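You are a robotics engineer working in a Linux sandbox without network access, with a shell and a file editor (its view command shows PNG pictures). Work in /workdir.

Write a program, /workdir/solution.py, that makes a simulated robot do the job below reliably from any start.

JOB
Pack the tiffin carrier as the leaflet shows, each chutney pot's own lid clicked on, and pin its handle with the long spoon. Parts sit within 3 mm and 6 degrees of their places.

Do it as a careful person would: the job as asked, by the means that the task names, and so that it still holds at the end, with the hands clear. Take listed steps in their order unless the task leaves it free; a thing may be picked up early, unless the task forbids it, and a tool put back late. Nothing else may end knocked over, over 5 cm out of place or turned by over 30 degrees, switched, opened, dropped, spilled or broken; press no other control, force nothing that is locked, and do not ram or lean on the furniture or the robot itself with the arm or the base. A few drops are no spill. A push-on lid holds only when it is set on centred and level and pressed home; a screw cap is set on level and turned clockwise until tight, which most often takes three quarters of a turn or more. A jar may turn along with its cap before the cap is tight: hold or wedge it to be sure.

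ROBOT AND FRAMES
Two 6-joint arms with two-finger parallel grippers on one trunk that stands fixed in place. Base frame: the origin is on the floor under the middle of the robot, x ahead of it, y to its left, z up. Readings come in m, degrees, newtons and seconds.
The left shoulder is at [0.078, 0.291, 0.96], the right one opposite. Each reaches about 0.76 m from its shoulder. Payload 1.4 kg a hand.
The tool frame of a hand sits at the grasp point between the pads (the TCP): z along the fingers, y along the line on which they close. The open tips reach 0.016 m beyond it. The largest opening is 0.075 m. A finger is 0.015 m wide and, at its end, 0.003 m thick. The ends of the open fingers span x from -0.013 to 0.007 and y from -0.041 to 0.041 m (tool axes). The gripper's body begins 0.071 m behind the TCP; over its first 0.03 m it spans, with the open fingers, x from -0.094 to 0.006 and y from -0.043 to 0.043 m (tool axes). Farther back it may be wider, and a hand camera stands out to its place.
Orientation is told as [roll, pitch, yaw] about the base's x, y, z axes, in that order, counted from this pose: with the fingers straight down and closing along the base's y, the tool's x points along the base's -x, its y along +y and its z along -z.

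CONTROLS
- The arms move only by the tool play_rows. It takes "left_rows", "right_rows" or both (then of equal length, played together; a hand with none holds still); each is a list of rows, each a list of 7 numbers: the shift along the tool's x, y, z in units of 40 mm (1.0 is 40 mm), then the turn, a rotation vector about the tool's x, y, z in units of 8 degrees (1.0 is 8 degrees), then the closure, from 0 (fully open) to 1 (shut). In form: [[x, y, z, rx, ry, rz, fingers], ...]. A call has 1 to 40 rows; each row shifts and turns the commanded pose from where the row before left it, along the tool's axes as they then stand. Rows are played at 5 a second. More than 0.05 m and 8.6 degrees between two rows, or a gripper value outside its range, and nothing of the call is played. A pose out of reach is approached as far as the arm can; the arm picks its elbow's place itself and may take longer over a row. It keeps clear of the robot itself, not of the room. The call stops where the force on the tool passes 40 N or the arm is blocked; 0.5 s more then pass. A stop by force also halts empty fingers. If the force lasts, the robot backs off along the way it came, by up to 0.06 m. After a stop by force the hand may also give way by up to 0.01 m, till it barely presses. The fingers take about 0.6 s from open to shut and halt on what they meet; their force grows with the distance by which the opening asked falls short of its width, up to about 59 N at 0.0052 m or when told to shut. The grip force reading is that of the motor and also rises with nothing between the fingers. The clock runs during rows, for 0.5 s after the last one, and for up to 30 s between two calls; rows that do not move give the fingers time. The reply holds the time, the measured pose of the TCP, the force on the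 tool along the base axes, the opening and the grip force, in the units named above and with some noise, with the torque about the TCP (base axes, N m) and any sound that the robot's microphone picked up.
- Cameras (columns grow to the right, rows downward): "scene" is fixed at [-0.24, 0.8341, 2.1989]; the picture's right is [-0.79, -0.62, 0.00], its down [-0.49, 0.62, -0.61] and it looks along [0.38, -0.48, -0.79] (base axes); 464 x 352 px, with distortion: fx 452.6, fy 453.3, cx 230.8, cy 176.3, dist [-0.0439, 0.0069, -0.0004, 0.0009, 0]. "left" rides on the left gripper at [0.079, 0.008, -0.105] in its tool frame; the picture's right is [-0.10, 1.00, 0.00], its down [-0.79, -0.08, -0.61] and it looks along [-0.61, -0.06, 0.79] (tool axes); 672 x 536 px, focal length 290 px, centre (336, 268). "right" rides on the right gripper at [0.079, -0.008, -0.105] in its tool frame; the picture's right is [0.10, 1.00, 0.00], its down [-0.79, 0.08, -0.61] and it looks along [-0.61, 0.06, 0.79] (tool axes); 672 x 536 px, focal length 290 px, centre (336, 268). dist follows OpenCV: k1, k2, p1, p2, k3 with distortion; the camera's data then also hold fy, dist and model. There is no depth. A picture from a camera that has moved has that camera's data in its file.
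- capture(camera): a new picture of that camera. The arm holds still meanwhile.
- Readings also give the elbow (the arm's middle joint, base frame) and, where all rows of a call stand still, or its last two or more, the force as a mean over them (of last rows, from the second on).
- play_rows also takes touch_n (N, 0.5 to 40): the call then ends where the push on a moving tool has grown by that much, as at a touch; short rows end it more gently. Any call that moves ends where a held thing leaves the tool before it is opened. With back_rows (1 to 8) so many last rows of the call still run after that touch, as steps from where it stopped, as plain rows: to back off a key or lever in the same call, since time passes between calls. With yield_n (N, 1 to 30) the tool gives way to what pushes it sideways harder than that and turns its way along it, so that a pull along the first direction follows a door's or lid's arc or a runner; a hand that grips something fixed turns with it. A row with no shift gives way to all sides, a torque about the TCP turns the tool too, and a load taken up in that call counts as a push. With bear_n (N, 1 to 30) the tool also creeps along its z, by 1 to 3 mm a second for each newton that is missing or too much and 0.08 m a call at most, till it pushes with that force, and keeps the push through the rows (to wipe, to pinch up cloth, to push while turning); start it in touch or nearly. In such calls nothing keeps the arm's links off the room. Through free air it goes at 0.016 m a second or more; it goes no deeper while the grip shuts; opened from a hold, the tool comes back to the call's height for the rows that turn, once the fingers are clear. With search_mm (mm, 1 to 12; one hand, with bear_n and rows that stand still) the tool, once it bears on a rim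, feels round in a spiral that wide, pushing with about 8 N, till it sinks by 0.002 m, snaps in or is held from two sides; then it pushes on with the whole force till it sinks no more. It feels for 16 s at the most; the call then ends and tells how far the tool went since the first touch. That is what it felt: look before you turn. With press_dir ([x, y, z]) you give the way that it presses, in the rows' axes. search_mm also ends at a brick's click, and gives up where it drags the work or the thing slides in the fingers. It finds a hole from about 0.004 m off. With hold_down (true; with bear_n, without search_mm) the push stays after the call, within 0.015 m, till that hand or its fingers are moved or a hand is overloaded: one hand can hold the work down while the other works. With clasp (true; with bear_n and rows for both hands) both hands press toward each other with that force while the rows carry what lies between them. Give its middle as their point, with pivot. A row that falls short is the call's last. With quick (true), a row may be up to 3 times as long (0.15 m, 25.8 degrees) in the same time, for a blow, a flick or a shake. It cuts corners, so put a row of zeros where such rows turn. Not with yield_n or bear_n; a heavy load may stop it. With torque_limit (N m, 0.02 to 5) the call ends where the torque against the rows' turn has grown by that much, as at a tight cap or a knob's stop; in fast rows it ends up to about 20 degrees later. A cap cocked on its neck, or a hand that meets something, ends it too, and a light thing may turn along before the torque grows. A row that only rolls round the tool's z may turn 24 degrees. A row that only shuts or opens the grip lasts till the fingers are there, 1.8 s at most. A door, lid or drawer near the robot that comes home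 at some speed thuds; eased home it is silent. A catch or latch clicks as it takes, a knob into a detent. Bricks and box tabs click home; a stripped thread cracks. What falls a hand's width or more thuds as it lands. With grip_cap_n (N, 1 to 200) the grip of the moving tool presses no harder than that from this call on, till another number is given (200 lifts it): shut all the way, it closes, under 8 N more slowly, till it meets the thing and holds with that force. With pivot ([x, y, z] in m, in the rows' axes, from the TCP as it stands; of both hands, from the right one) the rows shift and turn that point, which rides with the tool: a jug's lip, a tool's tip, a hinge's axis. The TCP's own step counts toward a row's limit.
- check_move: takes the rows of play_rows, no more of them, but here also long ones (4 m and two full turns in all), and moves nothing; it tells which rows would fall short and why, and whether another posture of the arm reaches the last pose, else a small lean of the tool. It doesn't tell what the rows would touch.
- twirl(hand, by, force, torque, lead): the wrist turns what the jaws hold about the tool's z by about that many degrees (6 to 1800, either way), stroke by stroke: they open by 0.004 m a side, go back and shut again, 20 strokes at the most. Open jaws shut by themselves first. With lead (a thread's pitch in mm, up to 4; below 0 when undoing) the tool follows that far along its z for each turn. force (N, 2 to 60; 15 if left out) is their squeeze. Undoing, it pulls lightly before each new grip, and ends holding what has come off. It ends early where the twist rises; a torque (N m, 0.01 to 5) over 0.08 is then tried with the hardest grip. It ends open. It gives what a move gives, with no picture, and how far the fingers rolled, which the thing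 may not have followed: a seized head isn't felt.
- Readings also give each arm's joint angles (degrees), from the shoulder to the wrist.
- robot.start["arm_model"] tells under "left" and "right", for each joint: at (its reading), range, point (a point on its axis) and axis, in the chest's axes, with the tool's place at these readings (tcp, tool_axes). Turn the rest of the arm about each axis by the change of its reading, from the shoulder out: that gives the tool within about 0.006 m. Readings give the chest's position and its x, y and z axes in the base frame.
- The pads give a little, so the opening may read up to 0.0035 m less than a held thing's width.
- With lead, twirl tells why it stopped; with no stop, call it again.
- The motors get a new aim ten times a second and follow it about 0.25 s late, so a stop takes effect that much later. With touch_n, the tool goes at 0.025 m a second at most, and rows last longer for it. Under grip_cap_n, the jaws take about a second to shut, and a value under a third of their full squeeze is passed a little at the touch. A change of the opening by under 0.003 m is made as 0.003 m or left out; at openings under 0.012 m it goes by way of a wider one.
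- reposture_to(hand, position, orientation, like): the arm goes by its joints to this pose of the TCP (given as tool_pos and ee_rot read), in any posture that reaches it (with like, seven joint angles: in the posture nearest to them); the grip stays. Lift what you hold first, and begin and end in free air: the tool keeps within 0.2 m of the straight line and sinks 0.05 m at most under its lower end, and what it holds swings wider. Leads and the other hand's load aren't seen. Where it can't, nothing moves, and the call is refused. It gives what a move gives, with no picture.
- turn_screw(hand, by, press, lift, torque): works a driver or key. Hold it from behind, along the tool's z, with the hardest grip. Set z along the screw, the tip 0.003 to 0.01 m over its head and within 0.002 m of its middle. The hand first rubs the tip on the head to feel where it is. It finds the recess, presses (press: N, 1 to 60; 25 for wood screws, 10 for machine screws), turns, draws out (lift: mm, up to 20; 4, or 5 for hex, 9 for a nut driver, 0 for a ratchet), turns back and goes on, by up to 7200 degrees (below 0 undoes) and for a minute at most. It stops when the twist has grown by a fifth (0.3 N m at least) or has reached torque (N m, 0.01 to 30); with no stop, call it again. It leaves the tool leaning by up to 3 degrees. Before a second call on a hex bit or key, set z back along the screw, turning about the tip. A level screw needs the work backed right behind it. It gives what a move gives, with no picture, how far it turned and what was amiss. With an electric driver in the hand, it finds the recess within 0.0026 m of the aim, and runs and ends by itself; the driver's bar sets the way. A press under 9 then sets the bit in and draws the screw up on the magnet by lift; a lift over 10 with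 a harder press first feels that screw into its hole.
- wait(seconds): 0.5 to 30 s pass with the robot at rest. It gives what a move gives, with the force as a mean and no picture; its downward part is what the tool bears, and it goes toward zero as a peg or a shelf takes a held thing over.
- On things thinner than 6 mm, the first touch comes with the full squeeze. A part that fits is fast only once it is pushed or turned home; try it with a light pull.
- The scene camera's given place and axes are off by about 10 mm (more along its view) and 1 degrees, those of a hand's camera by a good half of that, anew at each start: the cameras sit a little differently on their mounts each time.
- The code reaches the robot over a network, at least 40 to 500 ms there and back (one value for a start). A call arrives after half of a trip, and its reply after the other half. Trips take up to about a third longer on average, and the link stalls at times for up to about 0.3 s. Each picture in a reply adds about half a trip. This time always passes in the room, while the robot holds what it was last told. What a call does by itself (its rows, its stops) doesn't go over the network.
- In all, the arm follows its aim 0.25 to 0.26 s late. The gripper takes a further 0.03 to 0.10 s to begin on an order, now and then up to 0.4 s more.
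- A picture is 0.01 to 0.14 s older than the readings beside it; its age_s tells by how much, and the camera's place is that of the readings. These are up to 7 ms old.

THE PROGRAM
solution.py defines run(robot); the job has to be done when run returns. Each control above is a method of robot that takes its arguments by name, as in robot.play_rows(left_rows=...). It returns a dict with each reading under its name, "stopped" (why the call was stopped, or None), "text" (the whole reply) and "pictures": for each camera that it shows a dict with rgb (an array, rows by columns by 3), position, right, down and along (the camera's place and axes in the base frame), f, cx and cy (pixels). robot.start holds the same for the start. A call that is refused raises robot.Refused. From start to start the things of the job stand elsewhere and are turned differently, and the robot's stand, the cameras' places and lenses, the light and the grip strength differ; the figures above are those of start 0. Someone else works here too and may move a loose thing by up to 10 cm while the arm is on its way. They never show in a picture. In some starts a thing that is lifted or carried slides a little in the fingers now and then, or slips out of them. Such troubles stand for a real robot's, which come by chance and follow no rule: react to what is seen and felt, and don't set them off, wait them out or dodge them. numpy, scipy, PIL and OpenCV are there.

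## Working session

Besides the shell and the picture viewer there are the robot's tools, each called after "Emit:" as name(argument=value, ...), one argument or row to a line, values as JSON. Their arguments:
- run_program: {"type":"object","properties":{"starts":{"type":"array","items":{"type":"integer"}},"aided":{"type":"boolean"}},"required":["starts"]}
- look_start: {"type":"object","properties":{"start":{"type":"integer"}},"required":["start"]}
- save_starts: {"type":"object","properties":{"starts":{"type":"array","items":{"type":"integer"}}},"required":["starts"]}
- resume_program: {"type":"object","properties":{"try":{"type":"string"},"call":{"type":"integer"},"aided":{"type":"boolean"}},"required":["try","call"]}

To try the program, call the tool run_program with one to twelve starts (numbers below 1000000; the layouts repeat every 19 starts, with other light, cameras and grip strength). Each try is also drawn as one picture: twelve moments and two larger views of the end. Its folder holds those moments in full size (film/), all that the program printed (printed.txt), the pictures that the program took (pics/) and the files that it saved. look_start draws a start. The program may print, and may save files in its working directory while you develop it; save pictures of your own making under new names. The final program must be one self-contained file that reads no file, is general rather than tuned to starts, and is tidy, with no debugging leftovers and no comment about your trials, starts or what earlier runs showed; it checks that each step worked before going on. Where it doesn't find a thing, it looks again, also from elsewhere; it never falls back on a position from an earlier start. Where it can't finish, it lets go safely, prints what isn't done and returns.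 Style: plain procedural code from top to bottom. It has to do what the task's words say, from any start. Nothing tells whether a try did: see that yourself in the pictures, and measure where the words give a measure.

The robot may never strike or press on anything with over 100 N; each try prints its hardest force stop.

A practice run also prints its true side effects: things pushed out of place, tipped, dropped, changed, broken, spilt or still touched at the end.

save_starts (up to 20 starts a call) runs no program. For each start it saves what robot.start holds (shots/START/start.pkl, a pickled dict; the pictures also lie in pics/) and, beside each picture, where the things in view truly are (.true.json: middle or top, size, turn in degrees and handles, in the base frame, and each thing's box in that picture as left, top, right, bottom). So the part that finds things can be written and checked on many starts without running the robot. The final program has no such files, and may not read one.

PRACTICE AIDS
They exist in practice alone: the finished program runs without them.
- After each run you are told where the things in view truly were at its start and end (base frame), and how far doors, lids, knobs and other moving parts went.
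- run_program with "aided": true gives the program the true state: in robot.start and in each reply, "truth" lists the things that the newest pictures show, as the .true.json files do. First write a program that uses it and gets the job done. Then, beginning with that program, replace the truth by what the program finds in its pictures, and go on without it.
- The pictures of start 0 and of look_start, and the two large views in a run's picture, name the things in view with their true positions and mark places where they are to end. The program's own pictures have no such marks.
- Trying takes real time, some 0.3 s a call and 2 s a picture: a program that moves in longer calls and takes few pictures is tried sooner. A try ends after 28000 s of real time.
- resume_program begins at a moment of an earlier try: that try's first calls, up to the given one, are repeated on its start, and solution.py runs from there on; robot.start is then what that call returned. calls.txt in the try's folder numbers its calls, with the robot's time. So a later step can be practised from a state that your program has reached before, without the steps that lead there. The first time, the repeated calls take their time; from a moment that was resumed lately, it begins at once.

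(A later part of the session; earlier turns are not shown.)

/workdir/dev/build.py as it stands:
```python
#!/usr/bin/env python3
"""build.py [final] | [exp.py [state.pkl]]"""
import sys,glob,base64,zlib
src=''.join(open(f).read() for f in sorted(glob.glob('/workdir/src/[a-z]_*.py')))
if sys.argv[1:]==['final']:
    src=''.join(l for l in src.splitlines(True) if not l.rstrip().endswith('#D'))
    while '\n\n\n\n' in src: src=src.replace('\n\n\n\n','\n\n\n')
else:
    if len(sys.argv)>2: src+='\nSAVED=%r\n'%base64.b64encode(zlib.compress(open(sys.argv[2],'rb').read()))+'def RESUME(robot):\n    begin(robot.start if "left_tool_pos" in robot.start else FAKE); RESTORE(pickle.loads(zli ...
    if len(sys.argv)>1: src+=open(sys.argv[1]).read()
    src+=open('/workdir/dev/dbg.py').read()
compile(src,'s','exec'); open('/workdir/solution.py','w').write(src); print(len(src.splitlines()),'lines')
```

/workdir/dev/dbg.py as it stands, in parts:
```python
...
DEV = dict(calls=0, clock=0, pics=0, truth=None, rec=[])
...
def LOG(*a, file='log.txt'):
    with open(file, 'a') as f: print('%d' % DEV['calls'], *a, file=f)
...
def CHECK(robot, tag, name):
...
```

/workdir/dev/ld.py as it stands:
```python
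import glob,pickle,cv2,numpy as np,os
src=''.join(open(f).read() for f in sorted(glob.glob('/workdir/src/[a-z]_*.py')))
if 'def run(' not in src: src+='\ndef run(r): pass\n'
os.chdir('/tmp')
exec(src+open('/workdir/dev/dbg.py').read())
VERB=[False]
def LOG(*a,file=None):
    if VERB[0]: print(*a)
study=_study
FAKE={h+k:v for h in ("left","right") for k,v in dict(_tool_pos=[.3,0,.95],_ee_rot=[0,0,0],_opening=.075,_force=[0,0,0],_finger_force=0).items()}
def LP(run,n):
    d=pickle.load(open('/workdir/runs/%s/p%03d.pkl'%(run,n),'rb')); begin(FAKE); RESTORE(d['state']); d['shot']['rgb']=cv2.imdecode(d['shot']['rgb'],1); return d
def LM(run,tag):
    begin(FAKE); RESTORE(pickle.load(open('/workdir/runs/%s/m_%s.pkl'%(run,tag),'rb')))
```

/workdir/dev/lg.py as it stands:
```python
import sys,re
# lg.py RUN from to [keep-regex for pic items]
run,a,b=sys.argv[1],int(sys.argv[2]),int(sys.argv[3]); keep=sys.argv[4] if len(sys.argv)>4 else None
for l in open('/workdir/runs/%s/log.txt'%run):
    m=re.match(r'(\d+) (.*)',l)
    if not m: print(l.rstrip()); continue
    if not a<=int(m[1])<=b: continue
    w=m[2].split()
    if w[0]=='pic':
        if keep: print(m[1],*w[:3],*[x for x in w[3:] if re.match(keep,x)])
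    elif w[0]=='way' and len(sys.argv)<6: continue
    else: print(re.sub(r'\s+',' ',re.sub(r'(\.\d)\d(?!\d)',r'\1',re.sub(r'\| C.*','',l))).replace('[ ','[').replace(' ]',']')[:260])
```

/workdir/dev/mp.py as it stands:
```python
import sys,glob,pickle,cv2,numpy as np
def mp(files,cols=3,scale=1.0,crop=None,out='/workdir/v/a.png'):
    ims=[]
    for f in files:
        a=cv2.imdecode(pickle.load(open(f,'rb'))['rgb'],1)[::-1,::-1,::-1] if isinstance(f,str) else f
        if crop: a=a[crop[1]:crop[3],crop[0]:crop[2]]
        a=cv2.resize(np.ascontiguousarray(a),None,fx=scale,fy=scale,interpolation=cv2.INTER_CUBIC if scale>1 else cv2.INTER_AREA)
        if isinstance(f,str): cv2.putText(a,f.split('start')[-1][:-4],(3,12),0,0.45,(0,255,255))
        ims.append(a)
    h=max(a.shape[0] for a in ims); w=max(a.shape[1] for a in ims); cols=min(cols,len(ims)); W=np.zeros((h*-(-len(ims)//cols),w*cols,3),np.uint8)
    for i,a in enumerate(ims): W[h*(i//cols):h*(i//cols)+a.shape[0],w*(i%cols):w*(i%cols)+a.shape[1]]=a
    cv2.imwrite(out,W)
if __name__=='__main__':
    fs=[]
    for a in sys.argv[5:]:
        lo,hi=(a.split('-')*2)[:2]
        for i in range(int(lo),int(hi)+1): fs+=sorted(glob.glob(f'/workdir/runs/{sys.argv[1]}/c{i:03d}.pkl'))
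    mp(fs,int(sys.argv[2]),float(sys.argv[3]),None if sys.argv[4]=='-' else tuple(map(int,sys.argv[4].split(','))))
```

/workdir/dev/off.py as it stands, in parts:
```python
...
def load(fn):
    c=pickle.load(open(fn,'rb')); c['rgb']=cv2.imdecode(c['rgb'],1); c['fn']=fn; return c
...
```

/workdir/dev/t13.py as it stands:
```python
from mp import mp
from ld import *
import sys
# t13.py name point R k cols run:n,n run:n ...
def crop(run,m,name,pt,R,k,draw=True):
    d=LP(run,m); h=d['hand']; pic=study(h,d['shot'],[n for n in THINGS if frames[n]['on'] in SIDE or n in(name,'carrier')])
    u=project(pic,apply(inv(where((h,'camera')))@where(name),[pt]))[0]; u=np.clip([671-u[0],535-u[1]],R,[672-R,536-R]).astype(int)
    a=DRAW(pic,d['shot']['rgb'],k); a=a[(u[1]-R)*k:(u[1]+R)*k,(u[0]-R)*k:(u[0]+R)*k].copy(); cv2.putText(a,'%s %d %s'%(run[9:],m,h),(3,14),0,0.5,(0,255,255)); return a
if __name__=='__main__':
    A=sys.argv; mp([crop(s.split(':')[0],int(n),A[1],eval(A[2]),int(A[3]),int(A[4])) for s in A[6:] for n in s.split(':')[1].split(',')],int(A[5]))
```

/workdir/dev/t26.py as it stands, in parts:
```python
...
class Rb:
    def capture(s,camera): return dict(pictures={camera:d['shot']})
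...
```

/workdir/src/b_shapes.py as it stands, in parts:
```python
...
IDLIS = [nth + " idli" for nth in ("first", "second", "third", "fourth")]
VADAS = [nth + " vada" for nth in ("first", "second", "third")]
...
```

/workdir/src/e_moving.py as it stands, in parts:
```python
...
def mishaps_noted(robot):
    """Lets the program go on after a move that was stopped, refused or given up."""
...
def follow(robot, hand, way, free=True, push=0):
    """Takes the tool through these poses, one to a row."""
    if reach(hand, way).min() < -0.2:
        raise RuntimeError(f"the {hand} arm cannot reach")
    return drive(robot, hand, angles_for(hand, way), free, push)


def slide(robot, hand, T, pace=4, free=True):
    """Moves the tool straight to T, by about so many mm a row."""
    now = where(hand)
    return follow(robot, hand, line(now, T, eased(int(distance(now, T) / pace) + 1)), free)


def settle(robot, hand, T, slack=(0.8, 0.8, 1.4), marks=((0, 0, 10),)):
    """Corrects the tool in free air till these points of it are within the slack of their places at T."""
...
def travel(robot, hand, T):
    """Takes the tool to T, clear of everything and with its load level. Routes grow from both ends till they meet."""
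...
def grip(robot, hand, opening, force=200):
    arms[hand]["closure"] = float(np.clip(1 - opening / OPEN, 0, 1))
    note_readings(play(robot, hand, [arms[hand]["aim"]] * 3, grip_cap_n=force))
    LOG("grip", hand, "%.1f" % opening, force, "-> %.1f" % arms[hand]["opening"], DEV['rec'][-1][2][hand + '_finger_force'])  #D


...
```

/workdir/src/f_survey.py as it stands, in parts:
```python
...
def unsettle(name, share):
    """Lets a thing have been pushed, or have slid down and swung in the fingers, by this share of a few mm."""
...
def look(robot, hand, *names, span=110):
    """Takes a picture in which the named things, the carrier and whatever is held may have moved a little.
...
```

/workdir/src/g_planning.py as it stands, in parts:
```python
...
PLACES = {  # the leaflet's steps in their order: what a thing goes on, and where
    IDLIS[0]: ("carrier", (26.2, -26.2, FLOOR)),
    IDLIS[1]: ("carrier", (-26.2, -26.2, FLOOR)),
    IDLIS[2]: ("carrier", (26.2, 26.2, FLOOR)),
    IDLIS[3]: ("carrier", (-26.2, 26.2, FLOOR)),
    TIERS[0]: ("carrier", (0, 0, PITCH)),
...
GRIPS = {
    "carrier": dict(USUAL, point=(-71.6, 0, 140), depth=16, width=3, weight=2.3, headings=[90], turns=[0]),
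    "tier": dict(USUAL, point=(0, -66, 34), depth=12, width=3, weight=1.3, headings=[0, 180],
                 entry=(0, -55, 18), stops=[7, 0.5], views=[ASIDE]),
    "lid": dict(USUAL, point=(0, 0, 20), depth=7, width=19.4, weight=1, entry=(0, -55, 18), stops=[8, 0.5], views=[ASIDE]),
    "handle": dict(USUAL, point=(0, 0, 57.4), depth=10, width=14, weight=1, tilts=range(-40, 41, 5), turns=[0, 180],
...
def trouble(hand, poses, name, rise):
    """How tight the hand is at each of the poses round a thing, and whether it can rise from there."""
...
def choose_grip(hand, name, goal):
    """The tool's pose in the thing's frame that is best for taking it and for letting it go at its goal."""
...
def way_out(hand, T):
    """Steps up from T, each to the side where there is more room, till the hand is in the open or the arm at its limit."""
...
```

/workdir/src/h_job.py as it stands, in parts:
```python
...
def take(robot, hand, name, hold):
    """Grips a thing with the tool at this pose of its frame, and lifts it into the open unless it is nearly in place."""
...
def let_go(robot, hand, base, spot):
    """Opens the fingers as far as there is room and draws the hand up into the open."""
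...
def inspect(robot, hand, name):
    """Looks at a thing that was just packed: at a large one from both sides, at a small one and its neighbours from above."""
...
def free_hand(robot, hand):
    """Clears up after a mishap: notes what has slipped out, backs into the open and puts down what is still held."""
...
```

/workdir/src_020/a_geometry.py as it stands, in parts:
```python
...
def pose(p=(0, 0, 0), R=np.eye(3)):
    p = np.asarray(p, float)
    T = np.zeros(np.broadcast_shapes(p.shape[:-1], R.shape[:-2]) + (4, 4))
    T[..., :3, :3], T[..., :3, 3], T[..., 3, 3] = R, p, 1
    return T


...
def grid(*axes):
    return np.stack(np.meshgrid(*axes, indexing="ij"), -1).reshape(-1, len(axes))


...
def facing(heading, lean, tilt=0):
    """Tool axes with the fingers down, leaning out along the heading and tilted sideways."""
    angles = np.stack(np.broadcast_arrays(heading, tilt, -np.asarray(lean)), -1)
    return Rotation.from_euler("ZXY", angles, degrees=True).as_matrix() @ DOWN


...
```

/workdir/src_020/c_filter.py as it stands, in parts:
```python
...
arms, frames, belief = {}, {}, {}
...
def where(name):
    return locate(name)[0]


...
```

```bash
cd /workdir/dev; cp -r ../src ../src_021; python3 sm.py 021 6 | sed 's/; the commanded.*{/{/' | grep -v '!!' | cut -c1-250
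```

```text
## 021_start39 553 ===== end clock 1151.9 cpu 145
  err fiid:1.0 seid:0.9 thid:0.9 foid:1.9 fiti:1.0 repo:0.6 grpo:2.0 grca:2.0 seti:0.0 fiva:0.6
  retries {'third idli': 2, 'second vada': 6} snaps 2 moved {'first idli': 1, 'carrier': 3, 'first tier': 1, 'first vada': 2, 'second vada': 4} lost {'green cap': ['317s'], 'second vada': ['449s', '486s', 17, '549s']}
    445 stopped in row 27 (right hand): the held thing left the tool{second vada}
    473 something is in the right hand's way{second vada}
    480 stopped in row 7 (right hand): the held thing left the tool{second vada}
    517 the second vada cannot be found{second vada}
## 021_start40 807 ===== end clock 1516.9 cpu 190
  err fiid:1.6 seid:1.1 thid:1.0 foid:2.7 fiti:1.4 repo:1.7 grpo:1.1 reca:1.7 grca:1.1 seti:1.0 fiva:0.7 seva:0.8 thva:0.8 lid:1.0 han:2.0 spo:1.9
  retries {'carrier': 2, 'first idli': 3, 'second idli': 3, 'fourth idli': 3, 'green pot': 2, 'first vada': 2, 'spoon': 2} snaps 2 moved {'carrier': 7, 'first idli': 1, 'second idli': 1, 'first tier': 2} lost {}
    73 stopped in row 11 (right hand): the held thing left the tool{first idli}
    277 something is in the right hand's way{fourth idli}
    285 something is in the right hand's way{fourth idli}
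## 021_start41 632 ===== end clock 1385.7 cpu 154
  err fiid:1.1 seid:0.5 thid:0.5 foid:1.8 fiti:1.4 repo:1.6 grpo:1.6 grca:1.6 seti:1.0 fiva:0.1 seva:1.2 thva:1.5 lid:0.0 han:1.0 spo:0.7
  retries {'first idli': 2, 'spoon': 2} snaps 2 moved {'carrier': 3, 'lid': 1} lost {}
## 021_start42 604 ===== end clock 1339.5 cpu 141
  err fiid:1.0 seid:1.4 thid:1.4 foid:0.4 fiti:1.0 repo:0.4 grpo:0.6 grca:0.6 seti:1.0 fiva:1.0 seva:0.8 thva:0.5 lid:0.0 han:1.0 spo:1.3
  retries {'spoon': 2} snaps 2 moved {'carrier': 1} lost {}
## 021_start43 712 ===== end clock 1409.3 cpu 171
  err fiid:1.1 seid:1.1 thid:0.5 foid:0.5 fiti:1.0 repo:0.7 grpo:0.7 reca:0.7 grca:0.7 seti:0.0 fiva:0.9 seva:0.4 thva:1.1 lid:1.0 han:0.0 spo:2.0
  retries {'first vada': 5, 'third vada': 4, 'spoon': 2} snaps 2 moved {'first tier': 1, 'third vada': 1} lost {'first vada': ['384s', '387f']}
    384 something was moved during the work on the first vada{first vada}
    402 stopped in row 1 (right hand): the held thing left the tool{first vada}
    475 stopped in row 28 (right hand): the held thing left the tool{third vada}
## 021_start45 690 ===== end clock 1345.5 cpu 164
  err fiid:0.5 seid:1.1 thid:0.5 foid:1.1 fiti:1.4 repo:0.7 grpo:0.7 grca:0.7 seti:0.0 fiva:0.1 seva:1.5 thva:0.5 lid:0.0 han:1.0 spo:1.2
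  retries {'third idli': 2, 'red pot': 2, 'second vada': 2, 'spoon': 2} snaps 2 moved {'carrier': 2, 'first tier': 1, 'red pot': 1, 'second tier': 1} lost {}
## 021_start48 690 ===== end clock 1383.7 cpu 165
  err fiid:0.9 seid:2.7 thid:1.8 foid:2.6 fiti:1.0 repo:0.8 grpo:1.4 grca:1.4 seti:1.0 fiva:2.2 seva:0.8 thva:0.4 lid:0.0 han:1.0 spo:0.9
  retries {'second idli': 2, 'fourth idli': 3, 'first vada': 3, 'second vada': 2, 'spoon': 2} snaps 2 moved {'carrier': 2} lost {'first vada': ['422s', '425f']}
    212 something is in the right hand's way{fourth idli}
    220 something is in the right hand's way{fourth idli}
    422 something was moved during the work on the first vada{first vada}
## 021_start49 602 ===== end clock 1464.9 cpu 156
  err fiid:1.5 seid:1.0 thid:0.4 foid:1.3 fiti:1.4 repo:1.2 grpo:1.7 grca:1.7 seti:1.0 fiva:1.2 seva:1.5 thva:0.7 lid:1.4 han:0.0 spo:1.4
  retries {'spoon': 2} snaps 2 moved {'carrier': 1, 'handle': 1} lost {}
## 021_start50 690 ===== end clock 1476.1 cpu 159
  err fiid:0.9 seid:1.7 thid:1.2 foid:0.4 fiti:1.0 repo:0.6 grpo:1.7 grca:1.7 seti:0.0 fiva:0.5 seva:1.1 thva:0.7 lid:0.0 han:0.0 spo:2.9
  retries {'second vada': 2, 'spoon': 2} snaps 2 moved {'carrier': 1, 'first tier': 1} lost {}
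## 021_start51 690 ===== end clock 1373.7 cpu 156
  err fiid:0.8 seid:1.3 thid:1.2 foid:1.7 fiti:0.0 repo:0.6 grpo:0.8 grca:0.8 seti:0.0 fiva:1.1 seva:1.6 thva:0.2 lid:0.0 han:0.0 spo:2.4
  retries {'first idli': 2, 'second idli': 2, 'spoon': 2} snaps 2 moved {'carrier': 4} lost {}
## 021_start53 684 ===== end clock 1492.5 cpu 156
  err fiid:1.1 seid:1.1 thid:0.5 foid:0.5 fiti:1.4 repo:1.6 grpo:0.7 grca:0.7 seti:0.0 fiva:0.9 seva:0.4 thva:1.1 lid:1.0 han:0.0 spo:1.6
  retries {'green cap': 2, 'second vada': 2, 'spoon': 2} snaps 2 moved {'carrier': 1, 'second vada': 1} lost {}
## 021_start55 655 ===== end clock 1425.2 cpu 167
  err fiid:0.6 seid:0.6 thid:1.3 foid:1.9 fiti:1.0 repo:0.6 grpo:2.0 reca:0.6 grca:2.0 seti:1.0 fiva:1.0 seva:1.5 thva:0.7 lid:1.0 han:0.0 spo:0.1
  retries {'fourth idli': 2, 'red pot': 2, 'third vada': 2, 'spoon': 2} snaps 2 moved {'carrier': 4, 'first tier': 1} lost {}
    157 something is in the right hand's way{fourth idli}
```

```bash
cd /workdir/dev; python3 lg.py 021_start39 436 492 'seva' | grep -v -E "settle|!!" | cut -c1-150; python3 lg.py 021_start43 380 412 'fiva' | grep -v -E "settle|!!" | cut -c1-150
```

```text
438 pic 144 right seva:0.66:0.8:3
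442 grip right 0.0 3.5 -> 49.6 3.6 
444 pic 145 right seva:0.76:1.5:4
444 in hand second vada [-1.6 0.0 0.0] [0.0 1.1 -0.2] 
444 release second vada [-0. -0. -140.] 0.1 [] 
444 travel right [387.1 13.4 903.4] legs 3 tried 10 ends [22.1 18.3] 
445 MISHAP stopped in row 27 (right hand): the held thing left the tool; the commanded pose is now the measured one 
445 STEP second vada 2 
446 grip right 0.0 3.5 -> 0.0 0.1 
447 grip right 75.0 200 -> 75.0 0.1 
447 travel right [408.9 -120.5 968.2] legs 1 tried 0 ends [49.6 38.2] 
449 pic 146 right seva:0.24:2.1:2
449 LOST second vada still [460.4 -120.5 744.] 0.4 
450 grip right 75.0 200 -> 75.0 0.0 
450 travel right [424. -156.9 968.2] legs 1 tried 0 ends [37.3 50.] 
452 MOVED second vada 0.2 3 
452 pic 147 right seva:0.66:1.7:12
453 grip right 75.0 200 -> 75.0 0.1 
453 travel right [453.0 -115.6 943.4] legs 1 tried 0 ends [50. 36.9] 
455 pic 148 right seva:0.48:1.4:3
455 STEP second vada 3 
455 grip plan second vada right style/gap,spare x2 [0. 35. 0. 19.1 56.4 6. 15.1] 
456 grip right 70.0 200 -> 70.0 0.1 
456 travel right [466.9 -134.5 839.1] legs 2 tried 6 ends [37.8 14.5] 
458 pic 149 right seva:0.46:2.1:5
461 pic 150 right seva:0.49:2.7:5
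464 grip right 0.0 3.5 -> 47.4 6.3 
466 MOVED second vada 0.3 3 
466 pic 151 right seva:0.64:3.6:33
466 in hand second vada [-26.8 0.3 -36.1] [0.3 1.5 -0.5] 
466 release second vada [-4. -11. -112.] 4.3 [] 
466 travel right [391.6 15.6 869.5] legs 2 tried 2 ends [25.0 14.0] 
469 pic 152 right seva:0.43:1.3:10
469 CHECK top seva NOTRUTH mine(-26.5 -5.3 155.1) 
471 MOVED second vada 0.3 3 
471 pic 153 right seva:0.57:1.7:41
473 MISHAP something is in the right hand's way 
473 STEP second vada 4 
474 grip right 0.0 3.5 -> 47.3 5.2 
475 release second vada [0. 0. -12.] 0.0 [] 
475 travel right [463.4 -132.3 789.6] legs 4 tried 26 ends [15.0 16.1] 
478 MOVED second vada 0.3 1 
478 pic 154 right seva:0.56:1.5:15
478 CHECK top seva true(139.1 37.2 40.0 t33) mine(138.2 46.7 65.7 t3.1) 
480 MISHAP stopped in row 7 (right hand): the held thing left the tool; the commanded pose is now the measured one 
480 STEP second vada 5 
481 grip right 0.0 3.5 -> 36.7 7.0 
483 grip right 75.0 200 -> 74.8 0.1 
483 travel right [438.3 -123.8 968.2] legs 2 tried 11 ends [10.5 33.9] 
486 pic 155 right seva:0.21:2.5:3
486 LOST second vada still [489.8 -123.8 744.] 0.4 
487 grip right 75.0 200 -> 74.8 0.0 
487 travel right [453.4 -160.2 968.2] legs 1 tried 0 ends [30.4 50.] 
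489 pic 156 right seva:0.26:1.5:2
489 LOST second vada still [489.8 -123.8 744.] 0.4 
490 grip right 75.0 200 -> 74.8 0.1 
490 travel right [445.2 -98.0 968.2] legs 1 tried 0 ends [50. 33.6] 
492 pic 157 right seva:0.17:2.0:3
492 LOST second vada still [489.8 -123.8 744.] 0.5 
380 pic 128 right
380 tilt second tier 0.3 z 82.4 
380 CHECK inspected reca true(-0.4 30.6 64.3 t0) mine(-0.5 30.1 64.4 t0.5) grca true(0.4 -30.6 64.3 t0) mine(0.1 -31.3 64.3 t0.3) seti true(0.0 0.0 82
380 ===== second tier clock 802.4 cpu 106 
380 STEP first vada 1 
380 travel left [330. 350. 950.] legs 2 tried 1 ends [17.7 50.] 
381 grip plan first vada right style/gap,spare x2 [0. 5. 0. 25.8 14.1 4.2 8.9] 
382 grip right 70.0 200 -> 70.1 0.0 
382 travel right [523.9 -280.2 799.9] legs 1 tried 0 ends [50. 21.7] 
384 pic 129 right fiva:0.0:0.0:2
384 LOST first vada still [523.4 -279.0 743.9] 0.7 
384 MISHAP something was moved during the work on the first vada 
384 STEP first vada 2 
385 grip right 75.0 200 -> 74.9 0.0 
385 travel right [471.9 -279.0 968.2] legs 1 tried 0 ends [19.2 50.] 
387 pic 130 right fiva:0.01:0.0:1
387 LOST first vada found [448.3 -245.9 742.5] 0.7 
388 grip right 75.0 200 -> 74.9 0.1 
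388 travel right [411.9 -282.3 936.8] legs 1 tried 0 ends [50. 50.] 
390 pic 131 right fiva:0.79:0.3:3
390 STEP first vada 3 
390 grip plan first vada right style/gap,spare x2 [0. 5. 0. 36.5 35.5 4.3 9.2] 
391 grip right 70.0 200 -> 70.1 0.0 
391 travel right [446.9 -246.1 799.2] legs 1 tried 0 ends [50. 21.6] 
393 pic 132 right fiva:0.79:0.3:4
396 pic 133 right fiva:0.75:0.6:4
399 grip right 0.0 3.5 -> 49.3 5.4 
401 pic 134 right fiva:0.73:0.6:4
401 in hand first vada [-1.0 0.0 -0.7] [0.3 0.1 -0.0] 
401 release first vada [0. 0. 148.] 0.2 [] 
401 travel right [377.3 -32.0 906.4] legs 3 tried 4 ends [24.1 16.9] 
402 MISHAP stopped in row 1 (right hand): the held thing left the tool; the commanded pose is now the measured one 
402 STEP first vada 4 
403 grip right 0.0 3.5 -> 0.0 23.5 
404 grip right 75.0 200 -> 74.6 0.1 
404 travel right [398.8 -247.8 968.2] legs 1 tried 0 ends [23.4 50.] 
406 pic 135 right fiva:0.81:1.3:3
407 grip right 75.0 200 -> 74.6 0.0 
407 travel right [413.3 -283.8 937.8] legs 1 tried 0 ends [50. 50.] 
409 pic 136 right fiva:0.79:0.5:2
409 STEP first vada 5 
409 grip plan first vada right style/gap,spare x2 [0. 5. 0. 36.5 35. 4.3 9.2] 
410 grip right 70.0 200 -> 69.8 0.0 
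410 travel right [448.6 -247.4 799.7] legs 1 tried 0 ends [50. 21.6] 
412 pic 137 right fiva:0.79:0.3:2
```

```bash
cd /workdir/dev; for s in ../runs/021_*; do echo -n "${s: -2}: "; grep -E "grip right 0.0 3.5|left the tool.*\[" $s/log.txt | awk '/left the/{printf "<<DROP ";next}{printf "%s/%s ", $7,$8}'; echo; done;  python3 lg.py 021_start39 540 553 | grep -v -E "travel|grip" | head; python3 t13.py "second vada" "(0,0,10)" 100 2 4 021_start39:145,146,148,150,151,154,157,158
```

```text
39: 43.3/5.4 43.3/6.0 42.0/7.0 43.3/5.6 43.5/3.8 50.0/6.5 49.6/3.6 <<DROP 0.0/0.1 47.4/6.3 47.3/5.2 <<DROP 36.7/7.0 
40: 43.2/5.2 <<DROP 0.0/23.7 43.2/5.5 43.9/3.5 42.8/4.0 42.5/4.5 41.9/6.2 41.9/7.2 49.7/5.2 48.5/4.5 49.7/5.7 51.1/2.8 
41: 41.2/6.7 43.8/2.2 43.5/4.4 42.6/5.2 43.5/3.0 47.3/5.1 49.6/8.3 48.4/3.1 
42: 43.6/4.5 42.4/5.3 43.2/7.0 42.8/4.4 50.4/5.7 49.6/6.6 50.4/7.1 
43: 43.5/5.8 44.2/3.2 42.2/6.2 42.2/7.0 49.3/5.4 <<DROP 0.0/23.5 48.6/4.6 49.0/5.6 49.0/5.2 <<DROP 10.9/0.1 50.9/4.2 50.6/5.8 
45: 43.7/4.3 42.9/6.6 42.5/5.1 42.9/7.8 43.7/4.5 49.5/5.6 51.1/3.2 50.7/4.1 45.2/18.2 
48: 43.9/4.3 43.3/2.6 43.1/4.5 42.9/4.1 43.3/5.8 49.6/7.7 50.2/6.0 50.5/2.8 46.2/7.8 
49: 43.8/2.6 41.4/6.3 44.0/2.8 42.7/3.7 51.2/2.3 48.6/2.3 49.6/6.4 
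50: 43.1/5.9 43.6/3.0 43.1/6.8 43.1/5.0 49.6/6.3 46.3/5.8 46.6/6.1 51.0/2.2 
51: 43.3/5.2 43.9/2.3 42.8/4.0 43.0/5.2 43.0/4.7 42.6/3.5 51.2/2.4 47.3/4.4 47.3/5.2 
53: 43.8/4.3 43.5/4.6 42.9/6.5 42.9/6.4 50.2/5.7 50.2/6.5 50.6/4.3 47.0/6.4 
55: 43.5/3.6 43.2/6.9 42.9/4.9 43.5/2.5 50.1/6.3 45.9/5.5 50.1/7.5 50.7/4.7 
543 LOST second vada still [489.8 -123.8 744.] 0.5 
549 LOST second vada still [489.8 -123.8 744.] 0.3 
552 MISHAP the second vada cannot be found 
553 ===== end clock 1151.9 cpu 145 
```

View /workdir/v/a.png

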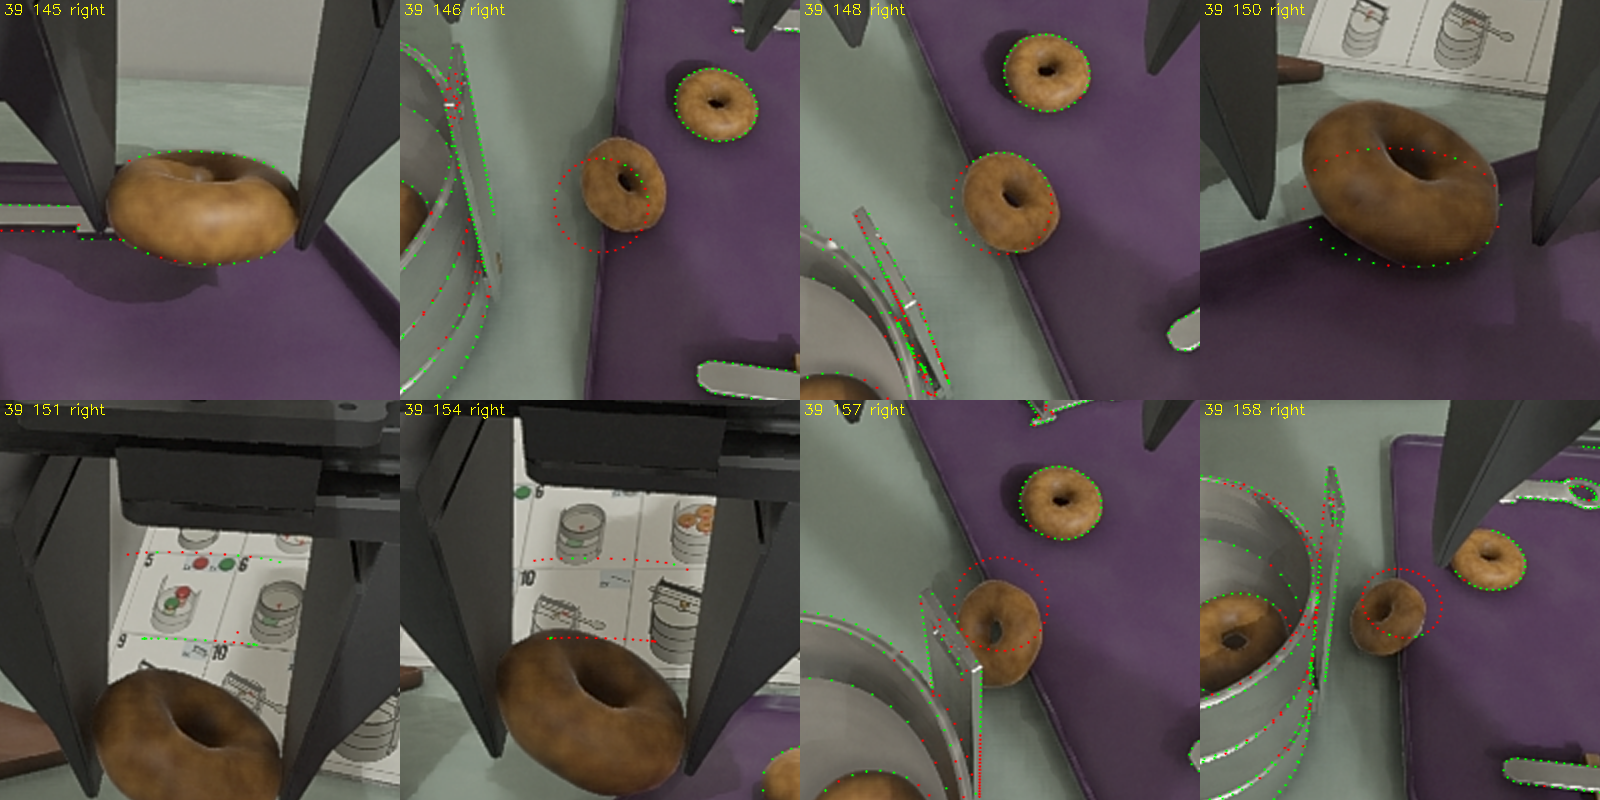

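```bash
cd /workdir/dev; cat > t27.py <<'E'
import pickle,glob,sys,numpy as np,re
for run in sorted(sum([glob.glob('/workdir/runs/%s_*'%r) for r in sys.argv[1:]],[])):
    try: R=pickle.load(open(run+'/rec.pkl','rb'))
    except Exception: continue
    for (n0,_,a),(n,aim,r) in zip(R,R[1:]):
        if 'left the tool' in r['text']:
            h='right' if 'right hand' in r['stopped'] else 'left'
            print(run[-11:],n,h,'from',a[h+'_tool_pos'],'at',r[h+'_tool_pos'],'op',a[h+'_opening'],r[h+'_opening'],'dt %.1f'%(r['clock']-a['clock']),r.get('heard'))
E
python3 t27.py 01[5-9] 02?; python3 lg.py 021_start40 36 66 car | grep -v -E "settle|travel|grip l" | cut -c1-140;  python3 lg.py 021_start43 474 505 thva | grep -v -E "settle|travel|grip r|!!" | cut -c1-250; grep -h "MOVED" ../runs/021_*/log.txt | awk '{$1="";print}' | sed 's/ 0\.[0-9]* / /' | sort | uniq -c | tr '\n' ';'
```

```text
020_start25 587 right from [0.3858, -0.3351, 0.7678] at [0.3873, -0.3352, 0.8056] op 0.0109 0.0 dt 2.2 None
021_start39 445 right from [0.5316, -0.3778, 0.8003] at [0.4597, -0.1232, 0.9692] op 0.0496 0.0228 dt 8.6 thud
021_start39 480 right from [0.4725, -0.124, 0.7659] at [0.4805, -0.1221, 0.7679] op 0.0467 0.0394 dt 2.2 None
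021_start40 73 right from [0.4507, -0.2464, 0.7992] at [0.4264, -0.2069, 0.9108] op 0.0432 0.0134 dt 9.7 thud
021_start43 402 right from [0.46, -0.2506, 0.797] at [0.4616, -0.252, 0.7997] op 0.0502 0.0074 dt 2.8 None
021_start43 475 right from [0.5326, -0.3731, 0.7889] at [0.4457, -0.088, 1.0382] op 0.049 0.0291 dt 7.5 thud
36 pic 19 right
36 pic 20 right
36 pic 21 right
36 pic 22 right
36 pic 23 right
36 pic 24 right
36 pic 25 right
36 pic 26 right
36 pic 27 right
36 pic 28 left
36 pic 29 left
36 pic 30 left
36 pic 31 left
36 pic 32 left
36 pic 33 left
36 pic 34 left
36 pic 35 left
36 pic 36 left
36 ===== surveyed clock 89.8 cpu 29 
36 STEP carrier 1 
39 MOVED carrier 0.1 3 
39 pic 37 left car:0.57:4.1:30
42 pic 38 left car:0.62:3.1:3
42 STEP carrier 2 
42 grip plan carrier left style/gap,spare x2 [90. 30. 0. 50. 12. 50. 35.7] 
45 pic 39 left car:0.7:1.6:2
48 pic 40 left car:0.72:1.8:3
51 pic 41 left car:0.75:0.4:22
51 in hand carrier [-0.2 -0.0 0.0] [-0.0 -0.1 -0.0] 
51 release carrier [0. 0. 0.] 0.0 [] 
53 pic 42 left car:0.72:0.8:3
53 CHECK top 
58 CHECK opened 
60 MOVED carrier 0.3 1 
60 pic 43 left car:0.67:3.4:16
60 ===== carrier clock 142.2 cpu 33 
60 STEP first idli 1 
62 grip plan first idli right style/gap,spare x2 [0. -5. 0. 25.1 22.2 4.4 9.9] 
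63 grip right 64.0 200 -> 64.0 0.0 
65 pic 44 right
474 pic 155 right thva:0.82:0.7:4
474 in hand third vada [-0.8 0.1 -0.1] [0.2 0.7 -0.3] 
474 release third vada [0. 0. 112.] 0.1 [] 
475 MISHAP stopped in row 28 (right hand): the held thing left the tool; the commanded pose is now the measured one 
475 STEP third vada 2 
479 MOVED third vada 0.2 3 
479 pic 156 right thva:0.67:2.2:12
482 pic 157 right thva:0.69:1.7:3
482 STEP third vada 3 
482 grip plan third vada right style/gap,spare x2 [0. 40. 0. 1.2 9.8 7.1 54.4] 
485 pic 158 right thva:0.74:1.1:5
487 pic 159 right thva:0.66:0.7:5
491 pic 160 right thva:0.61:1.3:5
     28  MOVED carrier 1;      1  MOVED carrier 3;      2  MOVED first idli 1;      7  MOVED first tier 1;      2  MOVED first vada 1;      1  MOVED handle 1;      1  MOVED lid 1;      1  MOVED red pot 1;      1  MOVED second idli 1;      1  MOVED second tier 1;      2  MOVED second vada 1;      3  MOVED second vada 3;      1  MOVED third vada 3;
```

```bash
cd /workdir/dev; cat > t28.py <<'E'
import pickle,glob,sys,numpy as np,re
for run in sys.argv[1:]:
    run='/workdir/runs/'+run; R=pickle.load(open(run+'/rec.pkl','rb')); L=open(run+'/log.txt').read()
    G=[(int(a),b) for a,b in re.findall(r'(\d+) grip right (\S+ \S+)',L)]
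    for (a,k),(b,_) in zip(G,G[1:]):
        if k=='0.0 3.5': print(run[-2:],a,' '.join('%.1f/%.1f'%(1000*r['right_opening'],r['right_finger_force'])+('!' if r['stopped'] else '') for n,_,r in R if a<=n<min(b,a+11)))
E
python3 t28.py 021_start39 021_start43 021_start49 021_start45; grep -E "^ *(399|400|402)\b" ../runs/021_start43/calls.txt | cut -c1-300
```

```text
39 70 43.3/5.4 43.3/6.0 43.3/5.6 43.3/5.3 43.3/5.8 43.3/5.4 43.3/5.4
39 99 43.3/6.0 43.3/5.9 43.3/5.0 43.3/5.8 43.3/5.6 43.3/5.8 43.3/5.6
39 125 42.0/7.0 42.0/7.5 42.0/7.1 42.0/7.1 42.0/6.7 42.0/7.1 42.0/6.6 42.0/7.0
39 159 43.3/5.6 43.9/4.3 43.9/3.6 43.9/3.6
39 181 43.5/3.8 43.5/4.1 43.5/4.0 43.5/3.6 43.3/4.3 43.3/3.2
39 412 50.0/6.5 50.0/6.4 50.0/6.4 50.0/6.8 50.0/6.9 50.0/6.1 50.0/6.6 50.0/6.1
39 442 49.6/3.6 49.6/4.2 22.8/0.0!
39 446 0.0/0.1
39 464 47.4/6.3 47.4/6.7 47.4/6.2 47.4/7.1 47.3/5.5 47.3/6.2 47.3/5.6
39 474 47.3/5.2 47.4/6.0 47.4/6.6 47.4/6.4 46.7/2.8 39.4/1.4!
39 481 36.7/7.0 36.7/6.6
43 66 43.5/5.8 43.5/5.1 43.5/5.6 43.5/5.9 43.5/4.5 43.5/5.5 43.5/6.0 43.5/5.3
43 101 44.2/3.2 44.2/2.6 44.2/3.0 44.2/2.4 43.8/2.6 43.8/2.7 43.8/3.0 43.8/2.9
43 128 42.2/6.2 42.2/5.9 42.2/6.8 42.2/5.7 42.2/6.2 42.2/6.2 42.2/6.2 42.2/5.8
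43 155 42.2/7.0 42.2/6.4 42.2/6.9 42.2/6.8 42.2/6.5 42.2/6.4 42.2/6.7 42.2/6.5
43 399 49.3/5.4 50.2/9.3 7.4/0.0!
43 403 0.0/23.5
43 418 48.6/4.6 48.6/5.2 48.6/4.9 48.6/4.9 48.6/4.3 48.6/5.0
43 443 49.0/5.6 49.0/5.7 49.0/5.8 49.0/5.9 49.0/5.6 49.0/5.9 49.0/5.9
43 472 49.0/5.2 49.0/4.8 29.1/0.1!
43 476 10.9/0.1
43 504 50.9/4.2 50.6/4.4 50.6/2.9 50.6/3.2 50.6/2.5 50.6/3.3 50.6/3.0
43 531 50.6/5.8 50.6/5.6 50.6/5.4 50.6/5.3 50.6/5.2 50.6/4.8 50.6/5.2
49 68 43.8/2.6 43.8/3.0 43.8/3.0 43.8/3.4 43.8/3.1 43.8/2.8 43.8/2.7 43.8/2.9
49 95 41.4/6.3 41.4/5.5 41.4/5.8 41.4/6.1 41.4/5.7 41.4/6.4 41.4/6.0 41.4/6.2
49 124 44.0/2.8 44.0/3.0 44.0/1.9 44.0/2.5 44.0/3.5 44.0/2.9 44.0/2.8
49 152 42.7/3.7 42.7/3.8 42.7/3.6 42.7/3.8 42.7/4.5 42.7/2.7 42.7/4.0 42.7/3.4
49 376 51.2/2.3 51.2/3.1 51.2/2.3 51.2/2.2 51.2/2.3 51.2/2.6 51.2/2.5
49 402 48.6/2.3 48.6/1.9 48.6/2.5 48.6/2.4 48.6/2.4 48.6/2.2 48.6/2.4 48.6/2.4
49 432 49.6/6.4 49.6/6.1 49.6/6.4 49.6/6.0 49.6/5.9 49.6/6.1
45 68 43.7/4.3 43.7/4.6 42.9/7.8 42.9/7.8 42.9/8.1 42.9/7.9 42.9/7.6
45 94 42.9/6.6 42.9/6.0 42.9/6.2 42.9/6.2 42.9/6.1 42.9/5.8
45 119 42.5/5.1 42.5/4.8 42.5/5.2 42.5/5.8 42.5/5.0 42.5/4.7 42.5/4.2 42.5/4.3
45 159 42.9/7.8 42.9/7.5 42.9/7.6 42.9/7.9 42.9/8.5 42.9/8.1
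45 183 43.7/4.5 43.7/3.8 43.7/3.6 43.7/4.1 43.7/3.5 43.7/4.0 43.7/3.9 43.7/3.9
45 433 49.5/5.6 49.5/5.2 49.5/4.7 49.5/5.1 49.5/4.9 49.5/5.0 49.5/5.1
45 458 51.1/3.2 51.1/2.5 51.1/2.2 51.1/2.5 51.1/3.0 51.1/2.6 51.1/2.5 51.1/2.8
45 489 50.7/4.1 50.7/4.1 50.7/4.3 50.7/4.3 50.7/3.6 50.7/4.3
45 512 45.2/18.2 45.6/7.7 46.4/4.3 46.4/4.5 46.4/4.6 46.4/4.0 46.4/3.8 46.4/4.4
399 846.5 s play_rows
400 848.5 s play_rows
402 851.3 s play_rows
```

```bash
cd /workdir/dev; f(){ grep -E "^($2) " ../runs/$1/moves.txt | sed 's/ miss .* err/ err/; s/  */ /g' | cut -c1-200; }; for a in "40 255 290" "48 190 224" "55 148 185"; do set -- $a; python3 lg.py 021_start$1 $2 $3 | grep -E "plan|release|lined|opened|MISHAP|grip r" | cut -c1-120; done; f 021_start40 "27[1-7]"; f 021_start55 "15[3-7]"; python3 t23.py 021 | grep idli
```

```text
257 grip right 0.0 3.5 -> 41.9 7.2 
257 release second idli [0. 0. 36.] 1.0 [7] 
262 CHECK lined up seid true(-25.3 -26.4 10.4 t1) mine(-26.5 -26.3 9.6 t0.2) 
263 grip right 49.0 200 -> 48.8 0.0 
264 CHECK opened seid true(-26.3 -26.3 3.4 t0) mine(-26.5 -27.6 3.7 t0.0) 
270 grip plan fourth idli right style/gap,spare x2 [0. 35. 0. -3.2 37. 1.7 61.] 
271 grip right 50.0 200 -> 48.8 0.1 
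277 MISHAP something is in the right hand's way 
278 grip plan fourth idli right style/gap,spare x2 [0. 35. 0. -3. 37.1 1.7 60.8] 
279 grip right 50.0 200 -> 48.8 0.1 
285 MISHAP something is in the right hand's way 
288 grip plan first tier left style/gap,spare x2 [0. 10. 0. 26.2 42.8 14.9 27.9] 
197 CHECK lined up seid true(-26.1 -25.7 10.4 t1) mine(-26.5 -26.5 10.8 t0.1) 
198 grip right 49.0 200 -> 49.4 0.0 
199 CHECK opened seid true(-24.0 -26.1 4.4 t0) mine(-26.7 -25.6 3.7 t0.0) 
205 grip plan fourth idli right style/gap,spare x2 [0. 35. 0. -3.2 32.8 1.9 57.] 
206 grip right 50.0 200 -> 49.4 0.1 
212 MISHAP something is in the right hand's way 
213 grip plan fourth idli right style/gap,spare x2 [0. 35. 0. -3. 32.8 1.7 55.6] 
214 grip right 50.0 200 -> 49.4 0.0 
220 MISHAP something is in the right hand's way 
222 grip plan first tier left style/gap,spare x2 [0. 10. 0. 26.9 43.2 14.9 30.3] 
150 grip plan fourth idli right style/gap,spare x2 [0. 35. 0. -2.3 30.3 2.5 56.] 
151 grip right 50.0 200 -> 48.6 0.0 
157 MISHAP something is in the right hand's way 
160 grip plan first tier left style/gap,spare x2 [0. 15. 0. 24.3 50.4 13.8 22.4] 
169 release first tier [0. 0. 28.] 0.0 [] 
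180 CHECK lined up fiti true(0.0 0.0 47.0 t0) mine(0.2 -0.2 48.2 t0.2) 
183 CHECK opened fiti true(-0.2 -1.0 41.0 t0) mine(0.4 0.2 41.0 t0.0) 
272 drive right 34 err [2.4 2.2 4.5] F [ 0.4 0.4 -0.3] op 48.8 
274 drive right 11 err [4.7 5. 5.5] F [-1.1 -0.6 0.9] op 48.8 
276 drive right 5 err [6.4 4.4 4.6] F [2.9 1.2 0.8] op 48.9 
277 drive right 4 err [6.2 3.8 3.4] F [-1.1 0. 2.6] op 48.9 
154 drive right 11 err [4.9 4.7 5.4] F [ 0.4 1.2 -0.2] op 48.6 
156 drive right 5 err [7.5 3.8 3.8] F [1.3 1.5 0.8] op 48.6 
157 drive right 4 err [4.4 2.6 3.9] F [ 3.1 1.6 -0.3] op 48.6 
('first idli', 0) 2 [ 2.5 -0.1 -0.1  0.4 -0.4  1.2  0.   0.   0.6 -0.9 48.7] [0.6 0.2 0.5 0.  0.  0.8 0.1]
('first idli', 5) 9 [-3.9  0.   4.8  0.6  0.2  0.5 -0.2 -1.4  0.7 -0.  51.5] [0.9 0.9 0.9 0.9 0.9 0.7 0.8]
('first idli', 10) 3 [ 3.3  0.2  9.7  0.8 -0.3 -0.7 -0.2 -2.4  0.9 -0.4 51.6] [0.1 0.5 0.5 0.2 0.9 0.1 0.1]
('fourth idli', -10) 1 [30.  -0.2 -9.8  0.9 -0.2 -0.1 -0.9  2.  -0.2 -1.  49. ] [0. 0. 0. 0. 0. 0. 0.]
('fourth idli', -5) 11 [29.1 -0.1 -5.1 -0.  -1.2 -0.3 -0.2  1.4 -0.3 -1.1 49.1] [0.7 0.8 0.4 0.5 0.7 1.  0.9]
('second idli', 0) 6 [ 5.   0.   0.1 -0.4 -0.2  0.3 -0.1 -0.2 -0.3 -0.3 48.9] [0.8 0.4 0.5 0.7 0.9 1.4 0.6]
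('second idli', 5) 10 [ 5.   0.   5.1  0.1  0.1  0.3  0.1 -1.1  0.3  0.1 49.9] [1.  1.  0.7 0.4 0.6 1.  0.7]
('third idli', 0) 2 [-5.   0.  -0.3  0.1 -0.1  1.2  0.   0.   0.3  0.3 49.4] [0.2 0.3 0.5 0.  0.  0.7 0.4]
('third idli', 5) 11 [35.  -0.1  5.1  0.7 -0.1 -0.5 -0.2 -1.1  0.5 -0.2 50.7] [0.9 0.6 0.7 0.5 0.6 1.  1. ]
('third idli', 10) 1 [35.   0.1 10.1 -0.6  1.4 -0.4 -0.1 -3.  -0.5  0.  49.8] [0. 0. 0. 0. 0. 0. 0.]
```

```bash
cd /workdir/dev; python3 lg.py 021_start48 203 205 | cut -c1-250 | head -3; cat > x3.py <<'E'


def TR(robot, tag, kind):
    robot.capture(camera='right'); LOG('TRUTH', tag, [{k: v for k, v in t.items() if k != 'name'} for t in DEV['truth'] if t['name'] == kind])


def drag(robot, hand, name, goal, F):
    grip(robot, hand, 14)
    options = where(name) @ pose(19.2 * Z, facing(*grid(range(0, 360, 10), [0, 10, 20]).T)) @ pose(-16 * Z)
    T = inv(where(name)) @ options[np.argmin(trouble(hand, options, name, 80) + options[:, 2, 2])]
    way = inv(where(name)) @ way_out(hand, where(name) @ T)
    travel(robot, hand, where(name) @ way[-1])
    follow(robot, hand, where(name) @ way[:2:-1])
    look(robot, hand, name)
    settle(robot, hand, where(name) @ pose(4 * Z) @ T, (1.2, 1.2, 2))
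    T = where(name) @ T
    shift = (goal - where(name))[:3, 3] * [1, 1, 0]
    LOG('DRAG', name, F, shift, 'lean', np.degrees(np.arccos(-T[2, 2])).round())
    slide(robot, hand, T, 2, free=False)
    follow(robot, hand, np.array([T] * 3), False, np.linspace(1, F, 3))
    A = where(hand)
    LOG(' on', (A - T)[:3, 3], arms[hand]['force']); CHECK(robot, 'on', name)
    lead = np.zeros(3)
    for k in range(10):
        miss = shift - (where(hand) - A)[:3, 3] * [1, 1, 0]
        if norm(miss) < 0.6: break
        lead += 0.5 * miss
        follow(robot, hand, np.array([pose((A - T)[:3, 3] * [1, 1, 0] + 0.5 * shift + lead) @ T] * 2), False, F)
        LOG('  moved', (where(hand) - A)[:3, 3], 'lead', lead, arms[hand]['force'])
    look(robot, hand, name); CHECK(None, 'dragged', name)
    follow(robot, hand, way_out(hand, where(hand))[1:])
    unsettle(name, 0.5)
    inspect(robot, hand, name)


def run(robot):
    RESUME(robot)
    for name, d, F in ((IDLIS[1], (0, 0), 2), (IDLIS[3], (0, 0), 2), (IDLIS[2], (-2, -2), 1), (IDLIS[2], (0, 0), 1), (IDLIS[0], (3, 0), 3), (IDLIS[0], (0, 0), 3)):
        with mishaps_noted(robot):
            drag(robot, 'right', name, where('carrier') @ pose(np.add(PLACES[name][1], (*d, 0))), F)
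    for name, force in ((VADAS[0], 10), (VADAS[1], 200), (IDLIS[0], 200)):
        with mishaps_noted(robot):
            kind = name.split()[1]; GRIPS[kind]['force'] = force
            TR(robot, 'before', kind)
            try: take(robot, 'right', name, choose_grip('right', name, where('carrier') @ pose(PLACES[name][1])))
            finally: TR(robot, 'held', kind)
            if kind == 'vada': free_hand(robot, 'right')
            else: let_go(robot, 'right', 'carrier', pose(PLACES[name][1]))
        with mishaps_noted(robot):
            free_hand(robot, 'right'); look(robot, 'right'); TR(robot, 'after', kind)
E
python3 build.py x3.py ../runs/021_start48/m_second_idli.pkl
```

```text
203 travel right [413.8 18.5 909.9] legs 1 tried 0 ends [34.7 29.7] 
205 CHECK inspected fiid true(27.0 -25.9 3.4 t0) mine(26.6 -26.3 3.9 t0.1) seid true(-23.6 -25.4 3.4 t0) mine(-24.3 -26.1 3.6 t0.0) thid true(27.9 26.7 3.4 t0) mine(27.2 26.8 3.4 t0.4) foid true(-25.5 28.7 3.4 t0) mine(-25.4 29.1 3.5 t0.1) 
205 ===== second idli clock 467.4 cpu 68 
1491 lines
```

Emit:
resume_program(
  try="021_start48",
  call=205,
  aided=true,
)

```text
start 48: the program ran to its end; ended at 749 s after 165 calls; force stops 0; side effects: tc idli2 broken; tc vada1 broken; picture: runs/022_start48/film.png
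truly, at the start (base frame, m): tiffin carrier middle [0.566, 0.073, 0.826], turned -90.0 degrees; idli middle [0.452, -0.116, 0.753], turned -90.0 degrees; idli middle [0.452, -0.192, 0.753], turned -90.0 degrees; idli middle [0.452, -0.268, 0.753], turned -90.0 degrees; idli middle [0.452, -0.344, 0.753], turned -90.0 degrees; steel tier middle [0.431, 0.417, 0.767], turned -93.0 degrees; steel tier middle [0.597, 0.409, 0.767], turned -93.0 degrees; mint chutney pot middle [0.549, 0.294, 0.757], turned -93.0 degrees; tomato chutney pot middle [0.546, 0.218, 0.757], turned -93.0 degrees; vada middle [0.538, -0.135, 0.754], turned -90.0 degrees; vada middle [0.538, -0.23, 0.754], turned -90.0 degrees; vada middle [0.538, -0.325, 0.754], turned -90.0 degrees; tiffin lid middle [0.424, 0.261, 0.757], turned -93.0 degrees; carrying handle middle [0.63, -0.23, 0.777], turned -90.0 degrees; long tiffin spoon middle [0.385, -0.229, 0.754], turned -90.0 degrees; green pot lid middle [0.629, 0.29, 0.749], turned -93.0 degrees
truly, at the end (base frame, m): tiffin carrier middle [0.403, 0.023, 0.826], turned -80.0 degrees; idli middle [0.373, 0.042, 0.753], turned -154.0 degrees; idli middle [0.426, 0.054, 0.753], turned -63.0 degrees; idli middle [0.382, -0.008, 0.753], turned -59.0 degrees; idli middle [0.433, 0.001, 0.753], turned -93.0 degrees; steel tier middle [0.431, 0.417, 0.767], turned -93.0 degrees; steel tier middle [0.597, 0.409, 0.767], turned -93.0 degrees; mint chutney pot middle [0.549, 0.294, 0.757], turned -93.0 degrees; tomato chutney pot middle [0.546, 0.218, 0.757], turned -93.0 degrees; vada middle [0.538, -0.135, 0.754], turned -90.0 degrees; vada middle [0.539, -0.23, 0.754], turned -100.0 degrees; vada middle [0.537, -0.325, 0.754], turned -108.0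 degrees; tiffin lid middle [0.424, 0.261, 0.757], turned -93.0 degrees; carrying handle middle [0.63, -0.23, 0.777], turned -90.0 degrees; long tiffin spoon middle [0.385, -0.229, 0.754], turned -90.0 degrees; green pot lid middle [0.629, 0.29, 0.749], turned -93.0 degrees
Mishap: the fingers missed the second vada
Mishap: the fingers missed the first idli
real 300 cpu 30 pics 122
```

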